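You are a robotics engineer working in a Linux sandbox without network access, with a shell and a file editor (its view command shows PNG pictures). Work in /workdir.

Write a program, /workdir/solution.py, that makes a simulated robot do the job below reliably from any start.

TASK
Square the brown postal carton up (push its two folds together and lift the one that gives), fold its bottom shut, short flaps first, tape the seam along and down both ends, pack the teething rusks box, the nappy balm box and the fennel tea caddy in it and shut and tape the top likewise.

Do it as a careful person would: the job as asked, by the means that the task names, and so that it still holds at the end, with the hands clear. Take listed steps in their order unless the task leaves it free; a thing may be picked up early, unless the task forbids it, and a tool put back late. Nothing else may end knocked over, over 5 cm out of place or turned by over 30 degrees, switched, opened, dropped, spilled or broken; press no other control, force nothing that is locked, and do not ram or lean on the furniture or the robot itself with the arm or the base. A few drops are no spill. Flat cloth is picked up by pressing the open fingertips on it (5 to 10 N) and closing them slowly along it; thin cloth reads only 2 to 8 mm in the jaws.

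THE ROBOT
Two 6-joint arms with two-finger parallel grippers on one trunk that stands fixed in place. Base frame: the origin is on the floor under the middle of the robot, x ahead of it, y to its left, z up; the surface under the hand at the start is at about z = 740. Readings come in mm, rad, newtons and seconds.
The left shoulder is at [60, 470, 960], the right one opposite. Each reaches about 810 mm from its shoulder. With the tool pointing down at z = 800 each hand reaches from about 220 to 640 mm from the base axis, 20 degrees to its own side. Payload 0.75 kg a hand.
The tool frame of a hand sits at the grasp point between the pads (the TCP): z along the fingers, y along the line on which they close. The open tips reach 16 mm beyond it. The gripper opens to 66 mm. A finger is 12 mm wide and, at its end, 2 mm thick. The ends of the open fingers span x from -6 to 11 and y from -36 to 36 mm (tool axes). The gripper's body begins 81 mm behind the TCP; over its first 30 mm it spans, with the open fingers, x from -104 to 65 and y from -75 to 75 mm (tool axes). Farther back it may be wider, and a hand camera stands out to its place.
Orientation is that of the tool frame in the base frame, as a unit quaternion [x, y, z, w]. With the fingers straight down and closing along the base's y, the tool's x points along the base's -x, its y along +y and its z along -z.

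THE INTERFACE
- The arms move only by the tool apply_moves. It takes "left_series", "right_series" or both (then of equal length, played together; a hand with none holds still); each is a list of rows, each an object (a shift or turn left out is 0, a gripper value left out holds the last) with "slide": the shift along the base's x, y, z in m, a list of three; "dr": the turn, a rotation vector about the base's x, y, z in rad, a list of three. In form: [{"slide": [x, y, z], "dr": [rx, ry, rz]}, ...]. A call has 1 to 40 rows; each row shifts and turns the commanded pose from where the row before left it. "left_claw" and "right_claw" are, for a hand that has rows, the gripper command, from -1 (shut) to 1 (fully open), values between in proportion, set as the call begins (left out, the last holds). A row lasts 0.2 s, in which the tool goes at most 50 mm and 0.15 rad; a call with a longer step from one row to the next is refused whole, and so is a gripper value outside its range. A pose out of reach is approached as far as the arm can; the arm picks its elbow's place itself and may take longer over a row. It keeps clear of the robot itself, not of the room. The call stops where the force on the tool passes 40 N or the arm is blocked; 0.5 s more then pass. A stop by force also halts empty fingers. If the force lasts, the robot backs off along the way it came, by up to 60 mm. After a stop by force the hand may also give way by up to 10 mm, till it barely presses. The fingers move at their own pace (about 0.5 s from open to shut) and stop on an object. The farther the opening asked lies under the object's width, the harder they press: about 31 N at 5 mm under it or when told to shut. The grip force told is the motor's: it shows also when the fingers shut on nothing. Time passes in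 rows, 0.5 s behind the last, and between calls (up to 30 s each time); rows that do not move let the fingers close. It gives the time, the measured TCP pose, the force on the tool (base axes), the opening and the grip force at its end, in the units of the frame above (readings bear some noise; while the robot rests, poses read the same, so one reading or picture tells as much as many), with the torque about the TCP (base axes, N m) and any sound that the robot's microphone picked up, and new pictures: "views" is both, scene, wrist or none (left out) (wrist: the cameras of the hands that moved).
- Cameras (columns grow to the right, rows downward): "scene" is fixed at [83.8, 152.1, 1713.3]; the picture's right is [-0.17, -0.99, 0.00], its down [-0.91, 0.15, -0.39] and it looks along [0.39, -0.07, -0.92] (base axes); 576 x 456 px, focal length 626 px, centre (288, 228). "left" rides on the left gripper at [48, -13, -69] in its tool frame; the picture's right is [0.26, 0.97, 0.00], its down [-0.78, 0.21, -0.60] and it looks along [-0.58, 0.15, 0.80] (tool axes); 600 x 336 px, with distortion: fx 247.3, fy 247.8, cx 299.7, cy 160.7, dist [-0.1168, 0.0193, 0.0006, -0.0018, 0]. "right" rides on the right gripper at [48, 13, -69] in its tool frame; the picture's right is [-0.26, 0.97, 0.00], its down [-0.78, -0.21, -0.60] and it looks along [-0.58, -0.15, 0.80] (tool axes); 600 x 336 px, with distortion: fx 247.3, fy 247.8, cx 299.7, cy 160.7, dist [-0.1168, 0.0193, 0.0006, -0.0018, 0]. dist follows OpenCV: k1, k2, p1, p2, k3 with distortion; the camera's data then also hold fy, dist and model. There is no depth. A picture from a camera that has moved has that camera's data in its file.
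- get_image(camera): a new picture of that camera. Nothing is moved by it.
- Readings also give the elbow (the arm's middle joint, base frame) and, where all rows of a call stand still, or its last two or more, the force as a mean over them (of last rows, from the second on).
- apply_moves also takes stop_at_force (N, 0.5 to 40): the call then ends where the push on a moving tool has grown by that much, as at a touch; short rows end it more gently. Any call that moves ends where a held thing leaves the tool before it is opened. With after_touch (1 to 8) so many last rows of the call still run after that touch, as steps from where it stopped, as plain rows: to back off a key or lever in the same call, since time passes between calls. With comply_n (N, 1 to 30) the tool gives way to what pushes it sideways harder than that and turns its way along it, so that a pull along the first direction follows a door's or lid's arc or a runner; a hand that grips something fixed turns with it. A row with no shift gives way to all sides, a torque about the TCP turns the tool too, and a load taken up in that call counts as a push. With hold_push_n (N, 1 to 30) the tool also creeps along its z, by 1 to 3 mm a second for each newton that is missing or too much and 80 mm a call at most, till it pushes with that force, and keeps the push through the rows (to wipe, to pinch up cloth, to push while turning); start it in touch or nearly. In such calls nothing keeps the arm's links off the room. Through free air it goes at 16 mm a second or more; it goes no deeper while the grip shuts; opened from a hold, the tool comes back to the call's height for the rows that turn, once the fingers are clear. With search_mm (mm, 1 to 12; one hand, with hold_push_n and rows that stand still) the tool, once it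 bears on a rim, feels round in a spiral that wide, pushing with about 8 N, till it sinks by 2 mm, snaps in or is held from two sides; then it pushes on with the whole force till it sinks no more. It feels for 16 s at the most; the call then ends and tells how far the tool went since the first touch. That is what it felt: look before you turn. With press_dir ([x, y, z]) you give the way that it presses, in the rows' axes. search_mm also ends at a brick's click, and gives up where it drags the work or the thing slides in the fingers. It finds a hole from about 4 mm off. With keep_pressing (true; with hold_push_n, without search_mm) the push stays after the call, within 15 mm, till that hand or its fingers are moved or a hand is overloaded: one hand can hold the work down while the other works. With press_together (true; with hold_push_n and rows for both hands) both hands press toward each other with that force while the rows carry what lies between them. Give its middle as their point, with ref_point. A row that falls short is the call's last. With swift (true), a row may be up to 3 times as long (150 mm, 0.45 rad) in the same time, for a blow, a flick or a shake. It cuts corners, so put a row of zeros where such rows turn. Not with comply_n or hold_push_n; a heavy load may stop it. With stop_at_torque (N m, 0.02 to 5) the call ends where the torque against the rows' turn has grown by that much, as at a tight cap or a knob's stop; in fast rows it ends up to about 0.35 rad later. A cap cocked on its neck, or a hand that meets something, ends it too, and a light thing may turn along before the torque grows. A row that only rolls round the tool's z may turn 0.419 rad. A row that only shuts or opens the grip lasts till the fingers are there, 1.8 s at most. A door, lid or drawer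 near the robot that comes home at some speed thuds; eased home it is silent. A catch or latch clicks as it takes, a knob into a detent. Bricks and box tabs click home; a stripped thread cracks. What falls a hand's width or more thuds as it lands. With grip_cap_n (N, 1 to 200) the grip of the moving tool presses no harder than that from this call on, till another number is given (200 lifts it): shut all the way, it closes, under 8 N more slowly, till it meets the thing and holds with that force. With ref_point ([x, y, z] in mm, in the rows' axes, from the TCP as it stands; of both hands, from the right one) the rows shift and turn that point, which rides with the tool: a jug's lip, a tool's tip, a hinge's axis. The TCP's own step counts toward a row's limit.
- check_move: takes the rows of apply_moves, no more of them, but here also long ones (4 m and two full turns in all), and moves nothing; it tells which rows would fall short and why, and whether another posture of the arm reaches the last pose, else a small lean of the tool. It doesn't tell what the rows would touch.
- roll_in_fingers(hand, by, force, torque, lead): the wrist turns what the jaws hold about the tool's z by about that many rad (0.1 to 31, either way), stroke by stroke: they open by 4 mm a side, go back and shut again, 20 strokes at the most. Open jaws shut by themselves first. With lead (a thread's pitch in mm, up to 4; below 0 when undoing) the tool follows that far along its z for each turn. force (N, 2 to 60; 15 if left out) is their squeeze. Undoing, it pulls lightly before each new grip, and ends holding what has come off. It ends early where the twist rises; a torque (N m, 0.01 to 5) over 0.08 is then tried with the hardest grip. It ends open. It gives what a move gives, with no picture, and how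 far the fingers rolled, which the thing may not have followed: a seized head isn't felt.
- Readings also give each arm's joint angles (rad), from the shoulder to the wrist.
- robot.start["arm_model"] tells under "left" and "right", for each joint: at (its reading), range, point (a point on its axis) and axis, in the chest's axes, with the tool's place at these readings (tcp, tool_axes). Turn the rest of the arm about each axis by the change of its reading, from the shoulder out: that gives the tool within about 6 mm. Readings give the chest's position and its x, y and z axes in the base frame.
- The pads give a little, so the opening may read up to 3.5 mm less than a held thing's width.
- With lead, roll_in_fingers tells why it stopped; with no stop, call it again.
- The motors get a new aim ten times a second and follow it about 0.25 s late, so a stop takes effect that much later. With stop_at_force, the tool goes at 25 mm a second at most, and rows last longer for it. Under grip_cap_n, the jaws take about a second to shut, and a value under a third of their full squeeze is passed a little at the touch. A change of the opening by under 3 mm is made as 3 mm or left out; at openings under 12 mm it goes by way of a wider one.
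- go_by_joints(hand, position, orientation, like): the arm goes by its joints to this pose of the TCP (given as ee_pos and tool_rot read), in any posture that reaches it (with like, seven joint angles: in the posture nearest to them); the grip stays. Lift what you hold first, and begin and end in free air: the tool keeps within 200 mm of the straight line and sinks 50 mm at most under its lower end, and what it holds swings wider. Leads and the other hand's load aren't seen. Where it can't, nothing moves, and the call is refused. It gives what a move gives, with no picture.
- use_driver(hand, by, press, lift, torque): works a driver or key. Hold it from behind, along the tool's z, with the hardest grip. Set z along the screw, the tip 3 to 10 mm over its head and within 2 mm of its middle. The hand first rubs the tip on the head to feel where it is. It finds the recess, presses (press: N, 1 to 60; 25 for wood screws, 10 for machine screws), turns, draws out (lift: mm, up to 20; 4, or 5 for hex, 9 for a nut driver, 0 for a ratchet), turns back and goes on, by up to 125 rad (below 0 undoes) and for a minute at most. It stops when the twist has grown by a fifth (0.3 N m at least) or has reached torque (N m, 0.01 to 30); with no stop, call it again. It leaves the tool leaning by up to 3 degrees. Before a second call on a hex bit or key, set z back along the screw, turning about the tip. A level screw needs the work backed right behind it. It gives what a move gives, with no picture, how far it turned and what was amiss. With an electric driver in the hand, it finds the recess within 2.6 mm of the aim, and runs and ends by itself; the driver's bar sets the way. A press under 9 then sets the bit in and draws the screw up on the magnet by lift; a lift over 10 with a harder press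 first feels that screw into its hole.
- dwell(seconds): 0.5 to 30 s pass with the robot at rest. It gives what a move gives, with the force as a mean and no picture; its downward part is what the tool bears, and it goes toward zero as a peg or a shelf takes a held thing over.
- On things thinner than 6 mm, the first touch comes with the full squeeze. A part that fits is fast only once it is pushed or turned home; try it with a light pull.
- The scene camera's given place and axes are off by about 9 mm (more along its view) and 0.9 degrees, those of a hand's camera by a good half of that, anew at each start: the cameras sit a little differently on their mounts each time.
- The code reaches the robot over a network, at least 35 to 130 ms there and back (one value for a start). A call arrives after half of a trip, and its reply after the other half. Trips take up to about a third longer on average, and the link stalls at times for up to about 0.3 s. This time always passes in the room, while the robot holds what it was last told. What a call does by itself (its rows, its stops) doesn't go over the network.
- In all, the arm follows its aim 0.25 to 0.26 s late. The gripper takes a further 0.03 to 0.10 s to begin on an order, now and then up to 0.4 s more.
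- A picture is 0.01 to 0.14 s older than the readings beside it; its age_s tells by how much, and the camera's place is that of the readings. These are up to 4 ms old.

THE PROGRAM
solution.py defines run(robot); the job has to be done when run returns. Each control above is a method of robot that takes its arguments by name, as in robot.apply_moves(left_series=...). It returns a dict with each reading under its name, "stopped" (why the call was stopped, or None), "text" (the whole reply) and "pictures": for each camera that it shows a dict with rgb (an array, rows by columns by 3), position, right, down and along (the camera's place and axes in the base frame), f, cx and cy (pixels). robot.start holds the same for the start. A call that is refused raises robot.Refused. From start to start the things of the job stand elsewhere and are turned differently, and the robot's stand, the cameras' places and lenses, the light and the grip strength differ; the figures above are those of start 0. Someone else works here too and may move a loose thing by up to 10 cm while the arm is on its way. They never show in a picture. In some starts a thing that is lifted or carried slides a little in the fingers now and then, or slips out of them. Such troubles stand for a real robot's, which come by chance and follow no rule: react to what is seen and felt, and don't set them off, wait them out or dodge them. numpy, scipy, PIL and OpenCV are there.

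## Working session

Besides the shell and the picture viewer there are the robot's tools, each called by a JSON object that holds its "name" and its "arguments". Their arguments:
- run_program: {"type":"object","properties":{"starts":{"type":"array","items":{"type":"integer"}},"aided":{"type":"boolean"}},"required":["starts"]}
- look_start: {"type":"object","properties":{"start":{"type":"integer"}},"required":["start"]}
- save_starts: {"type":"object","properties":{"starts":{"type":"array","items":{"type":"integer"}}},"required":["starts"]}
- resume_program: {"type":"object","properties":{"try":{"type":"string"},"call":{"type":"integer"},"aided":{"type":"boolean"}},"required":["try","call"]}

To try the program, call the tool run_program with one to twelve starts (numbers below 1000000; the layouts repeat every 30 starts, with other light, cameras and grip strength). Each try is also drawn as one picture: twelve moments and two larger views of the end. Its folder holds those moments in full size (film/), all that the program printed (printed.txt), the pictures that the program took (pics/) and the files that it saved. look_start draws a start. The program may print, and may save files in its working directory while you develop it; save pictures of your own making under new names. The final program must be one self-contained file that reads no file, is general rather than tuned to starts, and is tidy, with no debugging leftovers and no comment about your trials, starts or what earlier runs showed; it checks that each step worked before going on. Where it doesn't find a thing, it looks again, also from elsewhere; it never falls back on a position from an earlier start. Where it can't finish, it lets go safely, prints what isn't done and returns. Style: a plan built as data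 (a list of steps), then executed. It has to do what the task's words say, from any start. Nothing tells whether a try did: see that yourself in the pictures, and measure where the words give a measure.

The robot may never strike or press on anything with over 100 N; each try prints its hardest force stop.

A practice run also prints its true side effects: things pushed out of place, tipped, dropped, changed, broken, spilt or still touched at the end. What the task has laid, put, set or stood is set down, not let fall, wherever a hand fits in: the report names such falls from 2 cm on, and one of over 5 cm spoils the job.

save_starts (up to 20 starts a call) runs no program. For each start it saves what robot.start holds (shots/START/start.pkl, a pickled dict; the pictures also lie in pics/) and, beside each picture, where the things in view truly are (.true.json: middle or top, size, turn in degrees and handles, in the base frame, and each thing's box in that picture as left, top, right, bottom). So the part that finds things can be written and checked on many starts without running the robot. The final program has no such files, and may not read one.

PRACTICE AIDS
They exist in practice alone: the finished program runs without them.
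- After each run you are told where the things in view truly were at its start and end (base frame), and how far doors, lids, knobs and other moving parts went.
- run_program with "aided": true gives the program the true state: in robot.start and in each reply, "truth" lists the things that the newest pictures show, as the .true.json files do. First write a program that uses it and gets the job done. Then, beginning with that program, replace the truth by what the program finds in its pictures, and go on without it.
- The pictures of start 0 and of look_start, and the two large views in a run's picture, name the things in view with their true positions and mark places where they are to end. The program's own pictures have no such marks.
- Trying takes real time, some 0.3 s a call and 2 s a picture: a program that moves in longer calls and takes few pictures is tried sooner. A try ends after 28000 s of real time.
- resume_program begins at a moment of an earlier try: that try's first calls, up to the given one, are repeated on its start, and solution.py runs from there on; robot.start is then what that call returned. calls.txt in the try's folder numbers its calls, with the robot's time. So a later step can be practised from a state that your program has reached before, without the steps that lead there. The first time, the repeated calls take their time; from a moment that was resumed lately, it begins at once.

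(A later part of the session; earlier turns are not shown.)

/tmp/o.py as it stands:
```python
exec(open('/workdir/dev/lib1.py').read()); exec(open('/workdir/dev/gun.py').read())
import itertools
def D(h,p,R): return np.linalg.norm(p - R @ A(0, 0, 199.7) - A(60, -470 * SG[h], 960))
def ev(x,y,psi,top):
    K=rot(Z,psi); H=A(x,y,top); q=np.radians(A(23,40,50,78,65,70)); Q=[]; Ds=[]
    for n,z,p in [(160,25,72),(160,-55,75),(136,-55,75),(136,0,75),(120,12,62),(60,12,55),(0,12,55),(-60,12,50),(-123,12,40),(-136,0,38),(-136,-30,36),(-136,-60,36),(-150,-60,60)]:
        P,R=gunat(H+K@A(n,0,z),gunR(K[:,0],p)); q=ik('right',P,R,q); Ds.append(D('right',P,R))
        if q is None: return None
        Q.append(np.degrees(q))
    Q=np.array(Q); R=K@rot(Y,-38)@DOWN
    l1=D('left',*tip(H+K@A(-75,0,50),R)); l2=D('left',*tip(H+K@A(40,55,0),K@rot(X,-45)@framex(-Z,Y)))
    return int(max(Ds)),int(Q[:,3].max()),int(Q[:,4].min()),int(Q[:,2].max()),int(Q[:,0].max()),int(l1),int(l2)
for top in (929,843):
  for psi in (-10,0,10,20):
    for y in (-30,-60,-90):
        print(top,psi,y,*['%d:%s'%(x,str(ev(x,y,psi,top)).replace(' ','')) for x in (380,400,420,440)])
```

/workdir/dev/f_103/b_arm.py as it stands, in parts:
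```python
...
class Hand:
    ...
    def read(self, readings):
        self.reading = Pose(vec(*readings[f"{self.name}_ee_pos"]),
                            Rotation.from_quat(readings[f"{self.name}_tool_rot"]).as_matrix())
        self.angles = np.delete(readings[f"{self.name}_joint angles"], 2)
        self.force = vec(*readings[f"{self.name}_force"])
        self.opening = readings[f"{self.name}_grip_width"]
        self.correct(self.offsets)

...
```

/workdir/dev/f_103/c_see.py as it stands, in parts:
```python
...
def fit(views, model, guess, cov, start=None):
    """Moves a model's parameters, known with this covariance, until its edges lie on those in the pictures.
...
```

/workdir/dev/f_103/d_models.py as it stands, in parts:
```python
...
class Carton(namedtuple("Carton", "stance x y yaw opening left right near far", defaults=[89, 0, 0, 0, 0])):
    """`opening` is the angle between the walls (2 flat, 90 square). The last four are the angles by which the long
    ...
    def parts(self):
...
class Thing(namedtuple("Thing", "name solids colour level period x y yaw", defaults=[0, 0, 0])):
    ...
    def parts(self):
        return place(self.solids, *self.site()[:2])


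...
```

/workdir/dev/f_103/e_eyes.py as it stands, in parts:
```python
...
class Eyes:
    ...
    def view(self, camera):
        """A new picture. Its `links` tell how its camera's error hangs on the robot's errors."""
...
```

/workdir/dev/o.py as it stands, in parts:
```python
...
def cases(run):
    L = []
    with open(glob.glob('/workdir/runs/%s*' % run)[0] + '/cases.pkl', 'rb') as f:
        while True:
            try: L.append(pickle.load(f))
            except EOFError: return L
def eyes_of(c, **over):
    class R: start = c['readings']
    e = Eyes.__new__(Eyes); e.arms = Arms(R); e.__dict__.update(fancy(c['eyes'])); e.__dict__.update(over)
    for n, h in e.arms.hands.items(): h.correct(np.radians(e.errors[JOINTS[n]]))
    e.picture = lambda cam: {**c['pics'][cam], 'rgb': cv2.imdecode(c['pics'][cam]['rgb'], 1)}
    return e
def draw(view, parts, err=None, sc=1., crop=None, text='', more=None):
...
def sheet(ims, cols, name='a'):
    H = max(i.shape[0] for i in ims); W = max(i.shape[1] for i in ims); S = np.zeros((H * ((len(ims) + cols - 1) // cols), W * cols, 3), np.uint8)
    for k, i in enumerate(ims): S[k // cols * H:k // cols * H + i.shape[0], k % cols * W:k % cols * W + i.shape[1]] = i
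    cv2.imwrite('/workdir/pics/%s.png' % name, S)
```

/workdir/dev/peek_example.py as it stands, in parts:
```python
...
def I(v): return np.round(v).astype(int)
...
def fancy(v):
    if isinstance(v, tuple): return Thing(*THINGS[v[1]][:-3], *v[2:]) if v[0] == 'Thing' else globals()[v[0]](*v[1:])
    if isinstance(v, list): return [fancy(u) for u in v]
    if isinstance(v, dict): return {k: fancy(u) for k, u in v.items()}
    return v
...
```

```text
truly, at the start (base frame, mm): brown postal carton middle [397.0, 63.0, 742.0], turned -88.0 degrees; teething rusks box middle [491.0, 322.0, 779.0], turned -88.0 degrees; brown postal carton inside top [353.0, 61.0, 828.0], turned -88.0 degrees; nappy balm box middle [316.0, 317.0, 761.0], turned -84.0 degrees; fennel tea caddy middle [404.0, 319.0, 780.0], turned -88.0 degrees; brown postal carton front bottom flap middle [303.0, 59.0, 742.0], turned to 0.0 degrees (shut 90.0, open 0.0); brown postal carton back wall middle [403.0, -107.0, 752.0], turned to 178.0 degrees (shut 90.0, open 0.0); brown postal carton back bottom flap middle [310.0, -110.0, 752.0], turned to 0.0 degrees (shut 90.0, open 0.0); brown postal carton left bottom flap middle [306.0, 95.0, 749.0], turned to 0.0 degrees (shut 90.0, open 0.0); brown postal carton left wall middle [396.0, 98.0, 749.0], turned to 2.0 degrees (shut 90.0, open 0.0); brown postal carton front top flap middle [491.0, 66.0, 742.0], turned to 0.0 degrees (shut 90.0, open 0.0); brown postal carton left top flap middle [486.0, 101.0, 749.0], turned to 0.0 degrees (shut 90.0, open 0.0); brown postal carton back top flap middle [497.0, -104.0, 752.0], turned to 0.0 degrees (shut 90.0, open 0.0); cream goods tray middle [406.0, 319.0, 747.0], turned -88.0 degrees
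truly, at the end (base frame, mm): brown postal carton middle [361.0, 14.0, 792.0], turned 13.0 degrees; cream goods tray middle [406.0, 319.0, 747.0], turned -88.0 degrees; red tape gun middle [471.0, -427.0, 769.0], turned -12.0 degrees; brown postal carton back wall middle [408.0, -153.0, 792.0], turned to 92.3 degrees (shut 90.0, open 0.0); brown postal carton back top flap middle [398.0, -111.0, 843.0], turned to 89.9 degrees (shut 90.0, open 0.0); brown postal carton left top flap middle [307.0, -86.0, 839.0], turned to 90.0 degrees (shut 90.0, open 0.0); brown postal carton left wall middle [266.0, -98.0, 792.0], turned to 87.7 degrees (shut 90.0, open 0.0); brown postal carton front top flap middle [371.0, -28.0, 843.0], turned to 90.3 degrees (shut 90.0, open 0.0); brown postal carton right top flap middle [462.0, -53.0, 835.0], turned to 95.5 degrees (shut 90.0, open 0.0); brown postal carton right wall middle [503.0, -41.0, 792.0], turned to 87.7 degrees (shut 90.0, open 0.0)
truly, parts that move: brown postal carton front bottom flap turns from 90 (shut) to 0 (open) degrees: 0 at the start, -31.5 to 90.4 on the way, 90.1 at the end; brown postal carton back wall turns from 90 (shut) to 0 (open) degrees: 178 at the start, 49 to 178 on the way, 92.3 at the end; brown postal carton back bottom flap turns from 90 (shut) to 0 (open) degrees: 0 at the start, -33.6 to 90.5 on the way, 90 at the end; brown postal carton left bottom flap turns from 90 (shut) to 0 (open) degrees: 0 at the start, -0.1 to 155.6 on the way, 89.8 at the end; brown postal carton left wall turns from 90 (shut) to 0 (open) degrees: 2 at the start, 2 to 131 on the way, 87.7 at the end; brown postal carton front top flap turns from 90 (shut) to 0 (open) degrees: 0 at the start, -50.7 to 90.3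 on the way, 90.3 at the end; brown postal carton left top flap turns from 90 (shut) to 0 (open) degrees: 0 at the start, -0.1 to 91.6 on the way, 90 at the end; brown postal carton back top flap turns from 90 (shut) to 0 (open) degrees: 0 at the start, -51.3 to 90.4 on the way, 89.9 at the end
The carton is packed and taped.

start 128: the program ran to its end; ended at 1173 s after 615 calls; force stops 0; side effects: none; picture: runs/103_start128/film.png
truly, at the start (base frame, mm): brown postal carton middle [434.0, 19.0, 742.0], turned -74.0 degrees; teething rusks box middle [552.0, 276.0, 779.0], turned -96.0 degrees; brown postal carton inside top [391.0, 6.0, 828.0], turned -74.0 degrees; nappy balm box middle [378.0, 293.0, 761.0], turned -92.0 degrees; fennel tea caddy middle [465.0, 284.0, 780.0], turned -96.0 degrees; brown postal carton left bottom flap middle [338.0, 27.0, 749.0], turned to 0.0 degrees (shut 90.0, open 0.0); brown postal carton front bottom flap middle [344.0, -8.0, 742.0], turned to 0.0 degrees (shut 90.0, open 0.0); brown postal carton back bottom flap middle [392.0, -171.0, 752.0], turned to 0.0 degrees (shut 90.0, open 0.0); brown postal carton left wall middle [424.0, 52.0, 749.0], turned to 2.0 degrees (shut 90.0, open 0.0); cream goods tray middle [467.0, 284.0, 747.0], turned -96.0 degrees; brown postal carton back wall middle [482.0, -144.0, 752.0], turned to 178.0 degrees (shut 90.0, open 0.0); brown postal carton left top flap middle [510.0, 78.0, 749.0], turned to 0.0 degrees (shut 90.0, open 0.0); brown postal carton front top flap middle [524.0, 45.0, 742.0], turned to 0.0 degrees (shut 90.0, open 0.0); brown postal carton back top flap middle [572.0, -118.0, 752.0], turned to 0.0 degrees (shut 90.0, open 0.0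); red tape gun middle [405.0, -388.0, 769.0], turned 32.0 degrees
truly, at the end (base frame, mm): brown postal carton middle [365.0, 13.0, 792.0], turned 13.0 degrees; red tape gun middle [412.0, -387.0, 769.0], turned 32.0 degrees; cream goods tray middle [467.0, 284.0, 747.0], turned -96.0 degrees; brown postal carton back wall middle [411.0, -155.0, 792.0], turned to 92.3 degrees (shut 90.0, open 0.0); brown postal carton back top flap middle [401.0, -113.0, 843.0], turned to 89.9 degrees (shut 90.0, open 0.0); brown postal carton left top flap middle [311.0, -87.0, 839.0], turned to 90.0 degrees (shut 90.0, open 0.0); brown postal carton left wall middle [269.0, -99.0, 792.0], turned to 87.7 degrees (shut 90.0, open 0.0); brown postal carton front top flap middle [375.0, -29.0, 843.0], turned to 90.3 degrees (shut 90.0, open 0.0); brown postal carton right top flap middle [465.0, -55.0, 835.0], turned to 96.0 degrees (shut 90.0, open 0.0); brown postal carton right wall middle [507.0, -43.0, 792.0], turned to 87.7 degrees (shut 90.0, open 0.0)
truly, parts that move: brown postal carton left bottom flap turns from 90 (shut) to 0 (open) degrees: 0 at the start, 0 to 156.7 on the way, 89.8 at the end; brown postal carton front bottom flap turns from 90 (shut) to 0 (open) degrees: 0 at the start, -31.7 to 90.4 on the way, 90.1 at the end; brown postal carton back bottom flap turns from 90 (shut) to 0 (open) degrees: 0 at the start, -33.9 to 90.5 on the way, 90.1 at the end; brown postal carton left wall turns from 90 (shut) to 0 (open) degrees: 2 at the start, 2 to 131.4 on the way, 87.7 at the end; brown postal carton back wall turns from 90 (shut) to 0 (open) degrees: 178 at the start, 48.6 to 178 on the way, 92.3 at the end; brown postal carton left top flap turns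 from 90 (shut) to 0 (open) degrees: 0 at the start, -0.1 to 94.7 on the way, 90 at the end; brown postal carton front top flap turns from 90 (shut) to 0 (open) degrees: 0 at the start, -49.6 to 90.3 on the way, 90.3 at the end; brown postal carton back top flap turns from 90 (shut) to 0 (open) degrees: 0 at the start, -50.7 to 90.4 on the way, 89.9 at the end
Trying to pack the nappy balm box: stopped in row 6 (left hand): the held thing left the tool; the commanded pose is now the measured one.
The carton is packed and taped.

start 129: the program ran to its end; ended at 1135 s after 580 calls; force stops 0; side effects: none; picture: runs/103_start129/film.png
truly, at the start (base frame, mm): brown postal carton middle [406.0, 2.0, 742.0], turned -69.0 degrees; teething rusks box middle [574.0, 267.0, 779.0], turned -96.0 degrees; brown postal carton inside top [364.0, -13.0, 828.0], turned -69.0 degrees; nappy balm box middle [400.0, 284.0, 761.0], turned -92.0 degrees; fennel tea caddy middle [488.0, 275.0, 780.0], turned -96.0 degrees; brown postal carton left bottom flap middle [309.0, 3.0, 749.0], turned to 0.0 degrees (shut 90.0, open 0.0); brown postal carton front bottom flap middle [318.0, -31.0, 742.0], turned to 0.0 degrees (shut 90.0, open 0.0); brown postal carton left wall middle [393.0, 35.0, 749.0], turned to 2.0 degrees (shut 90.0, open 0.0); brown postal carton left top flap middle [477.0, 67.0, 749.0], turned to 0.0 degrees (shut 90.0, open 0.0); brown postal carton back bottom flap middle [378.0, -190.0, 752.0], turned to 0.0 degrees (shut 90.0, open 0.0); brown postal carton front top flap middle [493.0, 36.0, 742.0], turned to 0.0 degrees (shut 90.0, open 0.0); brown postal carton back wall middle [466.0, -156.0, 752.0], turned to 178.0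 degrees (shut 90.0, open 0.0); cream goods tray middle [490.0, 275.0, 747.0], turned -96.0 degrees; brown postal carton back top flap middle [554.0, -123.0, 752.0], turned to 0.0 degrees (shut 90.0, open 0.0)
truly, at the end (base frame, mm): brown postal carton middle [359.0, 18.0, 792.0], turned 12.0 degrees; brown postal carton back wall middle [401.0, -151.0, 792.0], turned to 92.2 degrees (shut 90.0, open 0.0); brown postal carton back top flap middle [392.0, -108.0, 843.0], turned to 89.9 degrees (shut 90.0, open 0.0); cream goods tray middle [490.0, 275.0, 747.0], turned -96.0 degrees; brown postal carton left top flap middle [303.0, -81.0, 839.0], turned to 90.0 degrees (shut 90.0, open 0.0); brown postal carton left wall middle [261.0, -92.0, 792.0], turned to 87.8 degrees (shut 90.0, open 0.0); brown postal carton front top flap middle [368.0, -24.0, 843.0], turned to 90.3 degrees (shut 90.0, open 0.0); red tape gun middle [569.0, -390.0, 769.0], turned 22.0 degrees; brown postal carton right top flap middle [457.0, -51.0, 834.0], turned to 96.4 degrees (shut 90.0, open 0.0); brown postal carton right wall middle [499.0, -41.0, 792.0], turned to 87.8 degrees (shut 90.0, open 0.0)
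truly, parts that move: brown postal carton left bottom flap turns from 90 (shut) to 0 (open) degrees: 0 at the start, -0.7 to 157.4 on the way, 89.8 at the end; brown postal carton front bottom flap turns from 90 (shut) to 0 (open) degrees: 0 at the start, -31.4 to 90.4 on the way, 90.1 at the end; brown postal carton left wall turns from 90 (shut) to 0 (open) degrees: 2 at the start, 2 to 130.5 on the way, 87.8 at the end; brown postal carton left top flap turns from 90 (shut) to 0 (open) degrees: 0 at the start, 0 to 93.3 on the way, 90 at the end; brown postal carton back bottom flap turns from 90 (shut) to 0 (open) degrees: 0 at the start, -33.3 to 90.4 on the way, 90.1 at the end; brown postal carton front top flap turns from 90 (shut) to 0 (open) degrees: 0 at the start, -52.8 to 90.3 on the way, 90.3 at the end; brown postal carton back wall turns from 90 (shut) to 0 (open) degrees: 178 at the start, 49.5 to 178 on the way, 92.2 at the end; brown postal carton back top flap turns from 90 (shut) to 0 (open) degrees: 0 at the start, -50.6 to 90.4 on the way, 89.9 at the end
The carton is packed and taped.

start 130: the program ran to its end; ended at 1106 s after 577 calls; force stops 0; side effects: none; picture: runs/103_start130/film.png
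truly, at the start (base frame, mm): brown postal carton middle [418.0, 31.0, 742.0], turned -75.0 degrees; teething rusks box middle [473.0, 301.0, 779.0], turned -91.0 degrees; brown postal carton inside top [375.0, 19.0, 828.0], turned -75.0 degrees; nappy balm box middle [298.0, 303.0, 761.0], turned -87.0 degrees; fennel tea caddy middle [386.0, 302.0, 780.0], turned -91.0 degrees; brown postal carton front bottom flap middle [328.0, 6.0, 742.0], turned to 0.0 degrees (shut 90.0, open 0.0); brown postal carton left bottom flap middle [322.0, 41.0, 749.0], turned to 0.0 degrees (shut 90.0, open 0.0); brown postal carton back bottom flap middle [372.0, -158.0, 752.0], turned to 0.0 degrees (shut 90.0, open 0.0); brown postal carton left wall middle [409.0, 64.0, 749.0], turned to 2.0 degrees (shut 90.0, open 0.0); brown postal carton back wall middle [463.0, -133.0, 752.0], turned to 178.0 degrees (shut 90.0, open 0.0); brown postal carton front top flap middle [509.0, 55.0, 742.0], turned to 0.0 degrees (shut 90.0, open 0.0); brown postal carton left top flap middle [496.0, 88.0, 749.0], turned to 0.0 degrees (shut 90.0, open 0.0); cream goods tray middle [388.0, 302.0, 747.0], turned -91.0 degrees; brown postal carton back top flap middle [553.0, -109.0, 752.0], turned to 0.0 degrees (shut 90.0, open 0.0); red tape gun middle [455.0, -378.0, 769.0], turned -7.0 degrees
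truly, at the end (base frame, mm): brown postal carton middle [363.0, 16.0, 792.0], turned 13.0 degrees; cream goods tray middle [388.0, 302.0, 747.0], turned -91.0 degrees; red tape gun middle [462.0, -378.0, 769.0], turned -7.0 degrees; brown postal carton back wall middle [408.0, -152.0, 792.0], turned to 92.2 degrees (shut 90.0, open 0.0); brown postal carton back top flap middle [398.0, -110.0, 843.0], turned to 89.9 degrees (shut 90.0, open 0.0); brown postal carton left top flap middle [308.0, -84.0, 839.0], turned to 90.0 degrees (shut 90.0, open 0.0); brown postal carton left wall middle [267.0, -96.0, 792.0], turned to 87.8 degrees (shut 90.0, open 0.0); brown postal carton front top flap middle [372.0, -26.0, 843.0], turned to 90.3 degrees (shut 90.0, open 0.0); brown postal carton right top flap middle [462.0, -52.0, 836.0], turned to 94.2 degrees (shut 90.0, open 0.0); brown postal carton right wall middle [504.0, -41.0, 792.0], turned to 87.8 degrees (shut 90.0, open 0.0)
truly, parts that move: brown postal carton front bottom flap turns from 90 (shut) to 0 (open) degrees: 0 at the start, -33.2 to 90.4 on the way, 90.1 at the end; brown postal carton left bottom flap turns from 90 (shut) to 0 (open) degrees: 0 at the start, -0.2 to 157.7 on the way, 89.8 at the end; brown postal carton back bottom flap turns from 90 (shut) to 0 (open) degrees: 0 at the start, -32.9 to 90.4 on the way, 90 at the end; brown postal carton left wall turns from 90 (shut) to 0 (open) degrees: 2 at the start, 2 to 131.3 on the way, 87.8 at the end; brown postal carton back wall turns from 90 (shut) to 0 (open) degrees: 178 at the start, 48.7 to 178 on the way, 92.2 at the end; brown postal carton front top flap turns from 90 (shut) to 0 (open) degrees: 0 at the start, -50.7 to 90.3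 on the way, 90.3 at the end; brown postal carton left top flap turns from 90 (shut) to 0 (open) degrees: 0 at the start, -1.2 to 93.8 on the way, 90 at the end; brown postal carton back top flap turns from 90 (shut) to 0 (open) degrees: 0 at the start, -51.2 to 90.4 on the way, 89.9 at the end
The carton is packed and taped.

start 131: the program ran to its end; ended at 1135 s after 584 calls; force stops 0; side effects: none; picture: runs/103_start131/film.png
truly, at the start (base frame, mm): brown postal carton middle [450.0, 15.0, 742.0], turned -108.0 degrees; teething rusks box middle [513.0, 284.0, 779.0], turned -95.0 degrees; brown postal carton inside top [407.0, 29.0, 828.0], turned -108.0 degrees; nappy balm box middle [339.0, 300.0, 761.0], turned -91.0 degrees; fennel tea caddy middle [426.0, 292.0, 780.0], turned -95.0 degrees; brown postal carton back bottom flap middle [308.0, -118.0, 752.0], turned to 0.0 degrees (shut 90.0, open 0.0); cream goods tray middle [428.0, 292.0, 747.0], turned -95.0 degrees; brown postal carton front bottom flap middle [361.0, 44.0, 742.0], turned to 0.0 degrees (shut 90.0, open 0.0); brown postal carton back wall middle [397.0, -147.0, 752.0], turned to 178.0 degrees (shut 90.0, open 0.0); brown postal carton left bottom flap middle [375.0, 76.0, 749.0], turned to 0.0 degrees (shut 90.0, open 0.0); brown postal carton left wall middle [461.0, 48.0, 749.0], turned to 2.0 degrees (shut 90.0, open 0.0); brown postal carton back top flap middle [486.0, -176.0, 752.0], turned to 0.0 degrees (shut 90.0, open 0.0); brown postal carton front top flap middle [539.0, -15.0, 742.0], turned to 0.0 degrees (shut 90.0, open 0.0); brown postal carton left top flap middle [546.0, 20.0, 749.0], turned to 0.0 degrees (shut 90.0, open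 0.0)
truly, at the end (base frame, mm): brown postal carton middle [365.0, 15.0, 792.0], turned 12.0 degrees; red tape gun middle [428.0, -435.0, 769.0], turned -14.0 degrees; cream goods tray middle [428.0, 292.0, 747.0], turned -95.0 degrees; brown postal carton back wall middle [407.0, -153.0, 792.0], turned to 92.2 degrees (shut 90.0, open 0.0); brown postal carton back top flap middle [398.0, -111.0, 843.0], turned to 89.9 degrees (shut 90.0, open 0.0); brown postal carton left top flap middle [308.0, -84.0, 839.0], turned to 90.0 degrees (shut 90.0, open 0.0); brown postal carton left wall middle [267.0, -95.0, 792.0], turned to 87.8 degrees (shut 90.0, open 0.0); brown postal carton front top flap middle [374.0, -27.0, 843.0], turned to 90.3 degrees (shut 90.0, open 0.0); brown postal carton right top flap middle [463.0, -54.0, 835.0], turned to 95.6 degrees (shut 90.0, open 0.0); brown postal carton right wall middle [505.0, -44.0, 792.0], turned to 87.8 degrees (shut 90.0, open 0.0)
truly, parts that move: brown postal carton back bottom flap turns from 90 (shut) to 0 (open) degrees: 0 at the start, -32.9 to 90.4 on the way, 90 at the end; brown postal carton front bottom flap turns from 90 (shut) to 0 (open) degrees: 0 at the start, -32.8 to 90.4 on the way, 90.1 at the end; brown postal carton back wall turns from 90 (shut) to 0 (open) degrees: 178 at the start, 46.1 to 178 on the way, 92.2 at the end; brown postal carton left bottom flap turns from 90 (shut) to 0 (open) degrees: 0 at the start, 0 to 156.9 on the way, 89.8 at the end; brown postal carton left wall turns from 90 (shut) to 0 (open) degrees: 2 at the start, 2 to 133.9 on the way, 87.8 at the end; brown postal carton back top flap turns from 90 (shut) to 0 (open) degrees: 0 at the start, -51 to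 90.4 on the way, 89.9 at the end; brown postal carton front top flap turns from 90 (shut) to 0 (open) degrees: 0 at the start, -49 to 90.3 on the way, 90.3 at the end; brown postal carton left top flap turns from 90 (shut) to 0 (open) degrees: 0 at the start, 0 to 92 on the way, 90 at the end
The carton is packed and taped.

start 132: the program ran to its end; ended at 1125 s after 578 calls; force stops 0; side effects: none; picture: runs/103_start132/film.png
truly, at the start (base frame, mm): brown postal carton middle [459.0, 12.0, 742.0], turned -97.0 degrees; teething rusks box middle [496.0, 339.0, 779.0], turned -68.0 degrees; brown postal carton inside top [415.0, 18.0, 828.0], turned -97.0 degrees; nappy balm box middle [334.0, 275.0, 761.0], turned -64.0 degrees; fennel tea caddy middle [416.0, 307.0, 780.0], turned -68.0 degrees; brown postal carton front bottom flap middle [366.0, 24.0, 742.0], turned to 0.0 degrees (shut 90.0, open 0.0); brown postal carton back bottom flap middle [346.0, -145.0, 752.0], turned to 0.0 degrees (shut 90.0, open 0.0); brown postal carton left bottom flap middle [374.0, 58.0, 749.0], turned to 0.0 degrees (shut 90.0, open 0.0); brown postal carton back wall middle [439.0, -156.0, 752.0], turned to 178.0 degrees (shut 90.0, open 0.0); brown postal carton left wall middle [463.0, 47.0, 749.0], turned to 2.0 degrees (shut 90.0, open 0.0); cream goods tray middle [417.0, 308.0, 747.0], turned -68.0 degrees; brown postal carton front top flap middle [552.0, 1.0, 742.0], turned to 0.0 degrees (shut 90.0, open 0.0); brown postal carton left top flap middle [553.0, 36.0, 749.0], turned to 0.0 degrees (shut 90.0, open 0.0); brown postal carton back top flap middle [532.0, -168.0, 752.0], turned to 0.0 degrees (shut 90.0, open 0.0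); red tape gun middle [396.0, -389.0, 769.0], turned 12.0 degrees; postal carton leaflet middle [742.0, 75.0, 873.0], turned -85.0 degrees
truly, at the end (base frame, mm): brown postal carton middle [354.0, 15.0, 792.0], turned 12.0 degrees; red tape gun middle [403.0, -388.0, 769.0], turned 11.0 degrees; cream goods tray middle [417.0, 308.0, 747.0], turned -68.0 degrees; brown postal carton back wall middle [397.0, -154.0, 792.0], turned to 92.1 degrees (shut 90.0, open 0.0); brown postal carton back top flap middle [388.0, -112.0, 843.0], turned to 89.9 degrees (shut 90.0, open 0.0); brown postal carton left top flap middle [299.0, -85.0, 839.0], turned to 90.0 degrees (shut 90.0, open 0.0); brown postal carton left wall middle [257.0, -96.0, 792.0], turned to 87.9 degrees (shut 90.0, open 0.0); brown postal carton front top flap middle [364.0, -28.0, 843.0], turned to 90.3 degrees (shut 90.0, open 0.0); brown postal carton right top flap middle [453.0, -54.0, 835.0], turned to 94.9 degrees (shut 90.0, open 0.0); brown postal carton right wall middle [495.0, -44.0, 792.0], turned to 87.9 degrees (shut 90.0, open 0.0)
truly, parts that move: brown postal carton front bottom flap turns from 90 (shut) to 0 (open) degrees: 0 at the start, -32 to 90.4 on the way, 90.1 at the end; brown postal carton back bottom flap turns from 90 (shut) to 0 (open) degrees: 0 at the start, -32 to 90.4 on the way, 90 at the end; brown postal carton left bottom flap turns from 90 (shut) to 0 (open) degrees: 0 at the start, -0.9 to 157.1 on the way, 89.8 at the end; brown postal carton back wall turns from 90 (shut) to 0 (open) degrees: 178 at the start, 46.1 to 178 on the way, 92.1 at the end; brown postal carton left wall turns from 90 (shut) to 0 (open) degrees: 2 at the start, 2 to 133.9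 on the way, 87.9 at the end; brown postal carton front top flap turns from 90 (shut) to 0 (open) degrees: 0 at the start, -49.5 to 90.3 on the way, 90.3 at the end; brown postal carton left top flap turns from 90 (shut) to 0 (open) degrees: 0 at the start, -1.5 to 92.5 on the way, 90 at the end; brown postal carton back top flap turns from 90 (shut) to 0 (open) degrees: 0 at the start, -51.2 to 90.3 on the way, 89.9 at the end
The carton is packed and taped.
```

```bash
cd /workdir; grep -n "STEP" runs/103_start121/log.txt | head -40; sed -n '/fold the long top flaps/,$p' runs/103_start121/log.txt | cut -c1-220 | head -70; ls runs/103_start121/pics | tail -40 | tr '\n' ' '
```

```text
571_right.json 571_right.png 575_scene.json 575_scene.png 576_left.json 576_left.png 577_right.json 577_right.png 591_scene.json 591_scene.png 600_scene.json 600_scene.png 601_left.json 601_left.png 602_right.json 602_right.png 603_scene.json 603_scene.png 604_left.json 604_left.png 605_right.json 605_right.png 606_scene.json 606_scene.png 607_left.json 607_left.png 608_right.json 608_right.png 609_scene.json 609_scene.png 610_left.json 610_left.png 611_right.json 611_right.png 612_scene.json 612_scene.png 613_left.json 613_left.png 614_right.json 614_right.png 
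```

View /workdir/runs/103_start121/film.png

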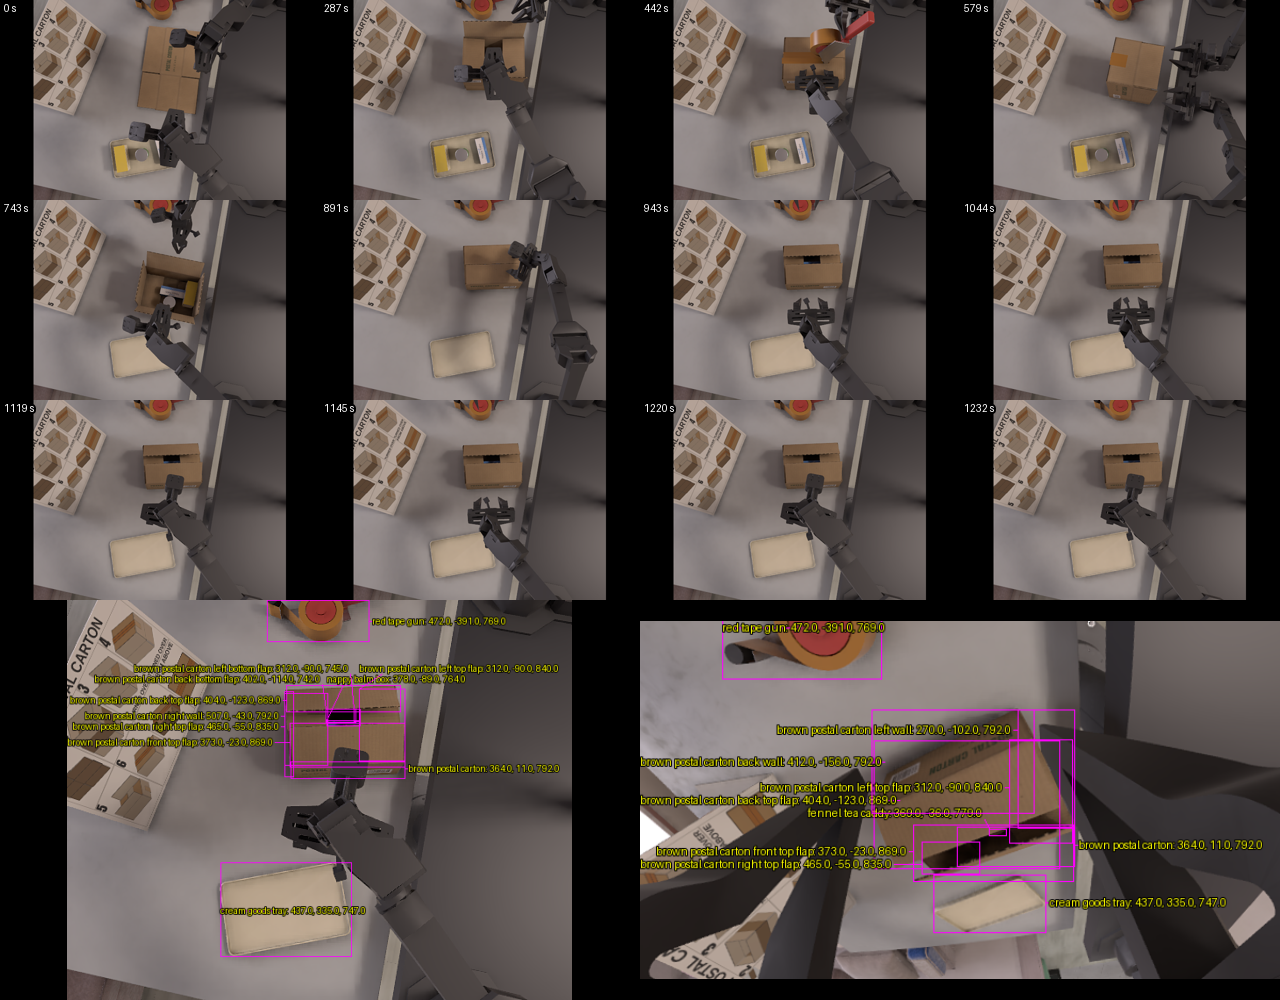

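```bash
cd /workdir; grep -v "^[0-9]* span" runs/103_start121/log.txt | awk '$1>=440' | cut -c1-200 | head -60; sed -n 1,89p dev/ov.py | cut -c1-260
```

```text
===== 0 survey call 0 t0
===== 1 drag_into_reach call 13 t12
===== 2 square_up call 29 t32
===== 3 stand_up call 73 t169
===== 4 spread_long_flaps call 88 t198
===== 5 fold_bottom_short_flaps call 102 t220
===== 6 slide call 116 t263
===== 7 fold_bottom_long_flaps call 128 t287
===== 8 hold_shut call 135 t303
===== 9 tape_seam call 145 t333
===== 10 tip_over call 278 t534
===== 11 set_upright call 291 t565
===== 12 pack call 309 t606
===== 13 pack call 333 t649
===== 14 pack call 357 t695
===== 15 slide call 381 t735
===== 16 fold_top_short_flaps call 393 t756
===== 17 slide call 407 t799
===== 18 fold_top_long_flaps call 419 t824
===== 19 hold_shut call 432 t861
442 carton 1 upright [386 -68 13 88 90 90 90 96] err [1.7 -1.1 -0.4] [0 -38 -40 2 -5] 1.0s
TROUBLE a long flap got away
453 carton 3 upright [386 -68 13 88 53 53 89 96] err [1.5 -1.8 -0.2] [0 0 1 4 -2] 4.1s
456 carton 3 upright [386 -68 13 88 53 53 89 96] err [1.6 -2.1 -0.2] [0 0 1 2 -1] 3.5s
459 carton 3 upright [386 -68 13 88 53 53 89 96] err [1.6 -2.3 -0.2] [0 0 0 2 -2] 3.7s
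462 carton 3 upright [386 -68 13 88 53 53 89 96] err [1.7 -2.4 -0.2] [0 0 0 2 -2] 3.7s
465 carton 3 upright [386 -68 13 88 53 53 89 96] err [1.9 -2.4 -0.2] [0 0 0 1 -2] 3.7s
===== 18 fold_top_long_flaps call 465 t912
471 carton 3 upright [386 -68 13 88 53 53 89 96] err [2.2 -2.8 -0.2] [0 1 -1 1 -2] 0.9s
===== 19 hold_shut call 475 t961
485 carton 1 upright [386 -68 13 88 90 90 90 96] err [2.1 -3. -0.1] [0 -39 -38 2 -4] 1.0s
TROUBLE a long flap got away
496 carton 3 upright [386 -70 13 88 53 53 89 96] err [2.1 -2.8 -0.3] [0 0 1 -1 -8] 3.8s
499 carton 3 upright [386 -70 13 88 53 53 89 96] err [2. -2.7 -0.3] [0 0 1 -2 -8] 3.9s
502 carton 3 upright [386 -70 13 88 53 53 89 96] err [2.1 -2.7 -0.3] [0 -1 1 -3 -7] 4.0s
505 carton 3 upright [386 -70 13 88 53 53 89 96] err [2.1 -2.5 -0.3] [0 0 1 -3 -9] 4.0s
508 carton 3 upright [386 -70 13 88 53 53 89 96] err [2.1 -2.5 -0.3] [0 -1 1 -3 -13] 3.8s
===== 18 fold_top_long_flaps call 508 t1012
514 carton 3 upright [386 -70 13 88 53 53 89 96] err [2.1 -2.9 -0.3] [0 0 -1 -3 -13] 0.8s
===== 19 hold_shut call 518 t1063
528 carton 1 upright [387 -69 13 88 90 90 90 96] err [2.6 -3. -0.2] [0 -39 -37 2 -4] 1.1s
TROUBLE a long flap got away
539 carton 3 upright [387 -71 14 88 53 53 89 96] err [1.6 -2.5 -0.3] [0 -1 1 2 -8] 4.4s
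542 carton 3 upright [387 -71 14 88 53 53 89 96] err [1.6 -2.5 -0.2] [0 -1 1 4 -9] 3.7s
545 carton 3 upright [387 -71 14 88 53 53 89 96] err [1.5 -2.5 -0.2] [0 -1 1 2 -12] 3.5s
548 carton 3 upright [387 -71 14 88 53 53 89 96] err [1.6 -2.6 -0.3] [0 -1 1 2 -12] 3.7s
551 carton 3 upright [387 -71 14 88 53 53 89 96] err [1.6 -2.5 -0.2] [0 -1 1 2 -12] 3.7s
===== 18 fold_top_long_flaps call 551 t1114
557 carton 3 upright [387 -71 14 88 53 53 89 96] err [1.7 -2.8 -0.2] [0 0 -1 2 -13] 0.8s
===== 19 hold_shut call 561 t1164
571 carton 1 upright [388 -70 14 88 90 90 90 96] err [2.2 -3.1 -0.1] [0 -39 -37 2 -4] 1.1s
TROUBLE a long flap got away
582 carton 3 upright [388 -73 14 88 53 53 89 96] err [1.9 -2.9 -0.3] [0 0 1 2 -2] 4.3s
585 carton 3 upright [388 -73 14 88 53 53 89 96] err [1.8 -3.1 -0.3] [0 0 1 -1 -2] 3.7s
588 carton 3 upright [388 -73 14 88 53 53 89 96] err [1.8 -3. -0.3] [0 0 1 -3 0] 3.7s
591 carton 3 upright [388 -73 14 88 53 53 89 96] err [1.6 -3.2 -0.3] [0 -1 1 -4 0] 3.8s
594 carton 3 upright [388 -73 14 88 53 53 89 96] err [1.6 -3.2 -0.3] [0 -1 1 -4 0] 3.7s
===== END

# ================================================================ DEV OVERLAY
import pickle, os, time, traceback
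np.set_printoptions(precision=1, suppress=True, linewidth=200)
def log(*a):
    with open('log.txt', 'a') as f: f.write(' '.join(' '.join(str(x) for x in a).split()).replace('[ ', '[') + '\n')
def I(v): return np.round(v).astype(int)
class Rec:
    def __init__(s, robot):
        s.r = robot; s.start = s.last = robot.start; s.Refused = robot.Refused; s.n = CFG.get('call', 0); s.T = {}; s.pics = {}
    def __getattr__(s, name):
        def call(**kw):
            r = getattr(s.r, name)(**kw); s.n += 1
            if name == 'get_image':
                s.pics.update(r['pictures']); s.T.update({t['name'].replace('brown postal carton', 'c'): t for t in r.get('truth', [])})
            else:
                s.last = r; s.T = {}; s.pics = {}
                if r['stopped']: log(s.n, 'STOP', r['stopped'][:90])
                if r.get('heard') and 'rip' not in r['heard']: log(s.n, 'HEARD', r['heard'])
            return r
        return call
def true_carton(T, like):
    P, Q, D, E = [], [], [], []; th = np.nan; fl = np.full(8, np.nan)
    for k, sg in (('c left wall', 0), ('c right wall', 0), ('c back wall', 1)):
        if k in T: th = 180 - T[k]['now'] if sg else T[k]['now']
    if np.isnan(th): th = 2 if like.opening < 6 else 88
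    d = vec(cosd(th), 0, sind(th)); mid = dict(front=-86.75 * d, back=86.75 * d, left=-121.75 * X, right=121.75 * X); ax = dict(front=-X, back=X, left=d, right=-d)
    if th < 12 and 'c' in T: return Carton('lying', *T['c']['centre'][:2], T['c']['yaw'], th)
    for k, t in T.items():
        w = k.split()
        if k == 'c': P.append(mid['front']); Q.append(t['centre'])
        elif w[0] == 'c' and w[-1] == 'wall': P.append(mid[w[1]]); Q.append(t['centre'])
        elif w[0] == 'c' and w[-1] == 'flap':
            e = 1 if w[2] == 'top' else -1; fl[list(mid).index(w[1]) + 2 + 2 * e] = t['now']
            P.append(mid[w[1]] + e * Y * (47 if w[1] in ('left', 'right') else 50.5)); Q.append(t['pivot']); D.append(-e * ax[w[1]] * 60); E.append(vec(*t['axis']) * 60)
    if len(P) < 2 or not D: return None
    P, Q = np.array(P), np.array(Q); R = Rotation.align_vectors(np.r_[Q - Q.mean(0), E], np.r_[P - P.mean(0), D])[0].as_matrix(); G = Q.mean(0) - R @ P.mean(0)
    k = np.argmax(np.abs(R[2]))
    if k == 2:
        if 'c' in T: return Carton('lying', *T['c']['centre'][:2], T['c']['yaw'], th)
        return Carton('lying', *(G - 86.75 * R @ d)[:2], heading(R[:, 0]), th)
    if k == 0: st = 'on end'; up = R[:, 1]; n = R[:, 0] * np.sign(R[2, 0]); yaw = heading(-up)
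    else:
        st = 'upright' if R[2, 1] > 0 else 'inverted'; up = R[:, 1] * np.sign(R[2, 1]); n = R[:, 0] * np.sign(R[:, 0] @ rot(Z, like.yaw)[:, 0]); yaw = heading(n)
    f = fl[4:] if up @ R[:, 1] > 0 else fl[:4]
    return Carton(st, G[0], G[1], yaw, th if up @ R[:, 1] > 0 else 180 - th, *(f[:2] if np.cross(n, up) @ R[:, 2] > 0 else f[1::-1]), *(f[2:] if n @ R[:, 0] > 0 else f[:1:-1]))
def true_thing(T, thing):
    t = [t for k, t in T.items() if thing.name in k]
    if t: return thing._replace(x=t[0]['centre'][0], y=t[0]['centre'][1], yaw=thing.yaw + (wrap(t[0]['yaw'] - thing.yaw, thing.period) if thing.period else 0))
def true_gun(T, pose):
    g = T.get('red tape gun'); Rk = pose.axes @ GUN_GRIP.axes.T
    if not g: return None
    c = vec(*g['centre']); d = vec(*g['handles'][0]) - c; z = unit(Rk[:, 2] * vec(1, 1, 0) + 1e-6 * X) * sind(g['tilt']) + Z * cosd(g['tilt'])
    return Pose(c, Rotation.align_vectors([d, z * 60], [vec(-93.7, -17.5, 0), Z * 60])[0].as_matrix())
THINGS = {t.name: t for t in (RUSKS, BALM, CADDY, GUN)}
def plain(v):
    if isinstance(v, Thing): return ('Thing', v.name, *v[-3:])
    if isinstance(v, (Carton, Pose, Load)): return (type(v).__name__, *v)
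    if isinstance(v, (list, tuple)): return [plain(u) for u in v]
    if isinstance(v, dict): return {k: plain(u) for k, u in v.items()}
    return v
def fancy(v):
    if isinstance(v, tuple): return Thing(*THINGS[v[1]][:-3], *v[2:]) if v[0] == 'Thing' else globals()[v[0]](*v[1:])
    if isinstance(v, list): return [fancy(u) for u in v]
    if isinstance(v, dict): return {k: fancy(u) for k, u in v.items()}
    return v
def eye_state(e): return plain({k: v for k, v in e.__dict__.items() if k not in ('robot', 'arms', 'finger_views')})
def dump(e, kind, args, state):
    r = e.robot
    if not CFG.get('dump', 1): return
    pics = {c: {**p, 'rgb': cv2.imencode('.png', p['rgb'])[1]} for c, p in r.pics.items()}
    with open('cases.pkl', 'ab') as f: pickle.dump(dict(kind=kind, n=r.n, step=CFG.get('now'), args=plain(args), eyes=state, pics=pics, T=r.T, readings={k: v for k, v in r.last.items() if k not in ('pictures', 'text', 'truth', 'arm_model')}), f)
def fmt(c): return '%s %s' % (c.stance, I(np.nan_to_num(vec(*c[1:]), nan=999))) if c else 'None'
_carton, _thing, _held = Eyes.carton, Eyes.thing, getattr(Eyes, 'held_gun', None)
def e_carton(e, expected, cameras):
    st = eye_state(e); t0 = time.process_time(); err = None
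    try: c = _carton(e, expected, cameras)
    except Trouble as x: c, err = None, x
    t = true_carton(e.robot.T, c or expected[0]); dump(e, 'carton', (expected, list(cameras)), st)
    log(e.robot.n, 'carton', len(cameras) + 1, fmt(t or c), *(('err', np.nan_to_num(vec(*c[1:4]) - vec(*t[1:4])), I(np.nan_to_num(vec(*c[4:]) - vec(*t[4:])))) if c and t else ('' if c else 'UNSEEN',)), '%.1fs' % (time.process_time() - t0))
    if 'c' in CFG['truth'] and t: return Carton(t.stance, *np.where(np.isnan(t[1:]), expected[0][1:], t[1:]))
    if err: raise err
    return c
def e_thing(e, camera, thing, reach, **kw):
    st = eye_state(e); c = _thing(e, camera, thing, reach, **kw); t = true_thing(e.robot.T, thing); dump(e, 'thing', (camera, thing, reach), st)
    log(e.robot.n, thing.name[:8], I((t or c)[-3:]) if t or c else '', *(('err', vec(*c[-3:]) - vec(*t[-3:])) if c and t else ('' if c else 'UNSEEN',)))
    return t if 't' in CFG['truth'] else c
def e_held(e, *args):
    st = eye_state(e)
```

```bash
cd /workdir; dev/B from=103_start121:19 until=20 halt=1; cat dev/o.py | cut -c1-240; ls -la runs/*/cases.pkl | awk '{print $9}' | cut -d/ -f2 | tr '\n' ' '
```

```text
resume /workdir/runs/103_start121 call 432
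# offline replay of recorded looks
import glob, sys, os
CFG = dict(truth='', dump=0)
for f in sorted(glob.glob('/workdir/dev/f/*.py')) + ['/workdir/dev/ov.py']: exec(compile(open(f).read(), f, 'exec'))
Eyes.carton, Eyes.thing, Hand.aims, Eyes.colour_at = _carton, _thing, _aims, _col
if _held: Eyes.held_gun = _held
def cases(run):
    L = []
    with open(glob.glob('/workdir/runs/%s*' % run)[0] + '/cases.pkl', 'rb') as f:
        while True:
            try: L.append(pickle.load(f))
            except EOFError: return L
def eyes_of(c, **over):
    class R: start = c['readings']
    e = Eyes.__new__(Eyes); e.arms = Arms(R); e.__dict__.update(fancy(c['eyes'])); e.__dict__.update(over)
    for n, h in e.arms.hands.items(): h.correct(np.radians(e.errors[JOINTS[n]]))
    e.picture = lambda cam: {**c['pics'][cam], 'rgb': cv2.imdecode(c['pics'][cam]['rgb'], 1)}
    return e
def draw(view, parts, err=None, sc=1., crop=None, text='', more=None):
    im = cv2.resize(view.rgb[..., ::-1], None, fx=sc, fy=sc, interpolation=cv2.INTER_CUBIC if sc > 1 else cv2.INTER_AREA); px = np.zeros((0, 2))
    for P, colr in ((more, (0, 0, 255)), (parts, None)):
        if not P: continue
        ends, share, n, col = outline(view, P, err, 3)
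        px = (view.project(points_on(P, ends, share), err) + .5) * sc - .5
        for p, e in zip(px, col): cv2.circle(im, tuple(np.round(p * 16).astype(int).tolist()), 8, colr or ((0, 255, 0) if e else (255, 255, 0)), -1, cv2.LINE_AA, 4)
    if crop:
        c = np.clip((px.max(0) + px.min(0)) / 2 if len(px) else 0 * view.size, vec(*crop) / 2, vec(*im.shape[1::-1]) - vec(*crop) / 2).astype(int); im = im[c[1] - crop[1] // 2:c[1] + crop[1] // 2, c[0] - crop[0] // 2:c[0] + crop[0] // 2].co
    cv2.putText(im, str(text), (3, 12), 0, .45, (0, 255, 255), 1); return im
def sheet(ims, cols, name='a'):
    H = max(i.shape[0] for i in ims); W = max(i.shape[1] for i in ims); S = np.zeros((H * ((len(ims) + cols - 1) // cols), W * cols, 3), np.uint8)
    for k, i in enumerate(ims): S[k // cols * H:k // cols * H + i.shape[0], k % cols * W:k % cols * W + i.shape[1]] = i
    cv2.imwrite('/workdir/pics/%s.png' % name, S)
078_start34 079_start30 079_start31 079_start37 079_start42 079_start43 079_start49 080_start30 080_start35 080_start37 080_start42 080_start43 080_start49 081_start37 081_start43 081_start49 082_start31 082_start32 082_start33 082_start34 082_start36 082_start38 083_start39 083_start40 083_start41 083_start44 083_start45 083_start46 084_start40 084_start46 084_start47 084_start48 086_start31 086_start32 086_start33 086_start34 087_start31 087_start32 087_start33 087_start34 088_start33 089_start32 089_start34 089_start61 089_start62 089_start63 089_start64 089_start66 089_start67 090_start61 090_start63 090_start68 090_start69 090_start70 090_start71 091_start72 091_start73 091_start74 091_start75 091_start76 091_start77 091_start78 091_start79 091_start87 091_start88 091_start89 091_start90 092_start90 093_start90 094_start90 095_start100 095_start101 095_start102 095_start91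 095_start92 095_start93 095_start94 095_start95 095_start96 095_start97 095_start98 095_start99 096_start103 096_start104 096_start105 096_start106 096_start107 096_start108 096_start109 096_start116 096_start117 096_start118 096_start119 096_start120 102_start101 102_start102 102_start103 102_start107 102_start109 102_start120 102_start44 102_start91 
```

{"name": "resume_program", "arguments": {"try": "runs/103_start121", "call": 432, "aided": true}}

```text
start 121: the program ran to its end; ended at 891 s after 10 calls; force stops 0; side effects: parcel back top is still touched; parcel front top is still touched; picture: runs/104_start121/film.png
truly, at the start (base frame, mm): brown postal carton middle [381.0, 5.0, 742.0], turned -86.0 degrees; teething rusks box middle [516.0, 367.0, 779.0], turned -68.0 degrees; brown postal carton inside top [337.0, 2.0, 828.0], turned -86.0 degrees; nappy balm box middle [354.0, 302.0, 761.0], turned -64.0 degrees; fennel tea caddy middle [436.0, 334.0, 780.0], turned -68.0 degrees; brown postal carton left bottom flap middle [289.0, 34.0, 749.0], turned to 0.0 degrees (shut 90.0, open 0.0); brown postal carton front bottom flap middle [288.0, -1.0, 742.0], turned to 0.0 degrees (shut 90.0, open 0.0); brown postal carton left wall middle [379.0, 40.0, 749.0], turned to 2.0 degrees (shut 90.0, open 0.0); brown postal carton back bottom flap middle [300.0, -171.0, 752.0], turned to 0.0 degrees (shut 90.0, open 0.0); brown postal carton back wall middle [393.0, -164.0, 752.0], turned to 178.0 degrees (shut 90.0, open 0.0); cream goods tray middle [437.0, 335.0, 747.0], turned -68.0 degrees; brown postal carton left top flap middle [468.0, 47.0, 749.0], turned to 0.0 degrees (shut 90.0, open 0.0); brown postal carton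 front top flap middle [475.0, 12.0, 742.0], turned to 0.0 degrees (shut 90.0, open 0.0); brown postal carton back top flap middle [487.0, -158.0, 752.0], turned to 0.0 degrees (shut 90.0, open 0.0)
truly, at the end (base frame, mm): brown postal carton middle [363.0, 16.0, 792.0], turned 13.0 degrees; teething rusks box middle [300.0, -105.0, 782.0], turned -77.0 degrees; brown postal carton inside top [383.0, -68.0, 748.0], turned 13.0 degrees; nappy balm box middle [375.0, -84.0, 764.0], turned 13.0 degrees; fennel tea caddy middle [367.0, -30.0, 779.0], turned -55.0 degrees; brown postal carton left top flap middle [309.0, -84.0, 839.0], turned to 90.0 degrees (shut 90.0, open 0.0); brown postal carton left wall middle [267.0, -96.0, 792.0], turned to 87.8 degrees (shut 90.0, open 0.0); brown postal carton front top flap middle [373.0, -26.0, 843.0], turned to 90.3 degrees (shut 90.0, open 0.0); brown postal carton back top flap middle [399.0, -109.0, 843.0], turned to 90.3 degrees (shut 90.0, open 0.0); brown postal carton left bottom flap middle [309.0, -84.0, 745.0], turned to 89.8 degrees (shut 90.0, open 0.0); brown postal carton back wall middle [409.0, -151.0, 792.0], turned to 92.2 degrees (shut 90.0, open 0.0); brown postal carton front bottom flap middle [373.0, -26.0, 742.0], turned to 90.0 degrees (shut 90.0, open 0.0); brown postal carton right top flap middle [463.0, -51.0, 834.0], turned to 96.3 degrees (shut 90.0, open 0.0); brown postal carton right wall middle [504.0, -39.0, 792.0], turned to 87.8 degrees (shut 90.0, open 0.0); red tape gun middle [472.0, -391.0, 769.0], turned 28.0 degrees; cream goods tray middle [437.0, 335.0, 747.0], turned -68.0 degrees
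truly, parts that move: brown postal carton left bottom flap turns from 90 (shut) to 0 (open) degrees: 0 at the start, 0 to 157.2 on the way, 89.8 at the end; brown postal carton front bottom flap turns from 90 (shut) to 0 (open) degrees: 0 at the start, -32.4 to 90.4 on the way, 90 at the end; brown postal carton left wall turns from 90 (shut) to 0 (open) degrees: 2 at the start, 2 to 135 on the way, 87.8 at the end; brown postal carton back bottom flap turns from 90 (shut) to 0 (open) degrees: 0 at the start, -32.6 to 90.4 on the way, 90 at the end; brown postal carton back wall turns from 90 (shut) to 0 (open) degrees: 178 at the start, 45 to 178 on the way, 92.2 at the end; brown postal carton left top flap turns from 90 (shut) to 0 (open) degrees: 0 at the start, 0 to 93.1 on the way, 90 at the end; brown postal carton front top flap turns from 90 (shut) to 0 (open) degrees: 0 at the start, -50.2 to 90.3 on the way, 90.3 at the end; brown postal carton back top flap turns from 90 (shut) to 0 (open) degrees: 0 at the start, -52.2 to 90.4 on the way, 90.3 at the end
```

```bash
cd /workdir; cat > dev/hs.py <<'E'
# margins of the hold_shut looks
exec(open('/workdir/dev/o.py').read())
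def margins(C, show=False):
    e = eyes_of(C); exp, cams = fancy(C['args']); v = e.view('scene'); out = []; ims = []
    for c in exp:
        shut = min(c.left, c.right) > 80
        sig = np.r_[[15, 15, 4, 2] + [0 if shut else 8] * 4]
        links = np.vstack([np.zeros((8, 30)), v.links]); cov = links @ e.cov @ links.T + np.diag(np.hstack([sig, v.doubt]) ** 2)
        f = fit({8: v}, lambda x: Carton(c.stance, *x[:8]).parts(), np.r_[c[1:], np.zeros(6)], cov)
        out.append(f.score); ims.append(draw(v, Carton(c.stance, *f.x[:8]).parts(), f.x[8:14], 2.5, (400, 330), '%s %.1f %.2f' % (I(f.x[4:6]), f.score, f.found[0])))
    if show: sheet([draw(v, Carton(c.stance, *f.x[:8]).parts(), None, 2.5, (400, 330))[:0]] * 0 + ims, 2)
    return np.array(out)
if __name__ == '__main__':
    for a in sys.argv[1:]:
        for d in sorted(glob.glob('/workdir/runs/%s*' % a)):
            if not os.path.exists(d + '/cases.pkl'): continue
            for C in cases(os.path.basename(d)):
                if C['kind'] == 'carton' and C['step'] in (8, 19) and len(C['args'][0]) == 4:
                    m = margins(C, len(sys.argv) == 2); print(os.path.basename(d)[4:], C['step'], m, 'margin %.1f' % (m[0] + 2 - m[1:].max()))
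E
python3 dev/hs.py 104; python3 dev/hs.py 096 102 095 | awk '{print $1,$2,$NF}' | tr '\n' ';'
```

```text
(no output)
```

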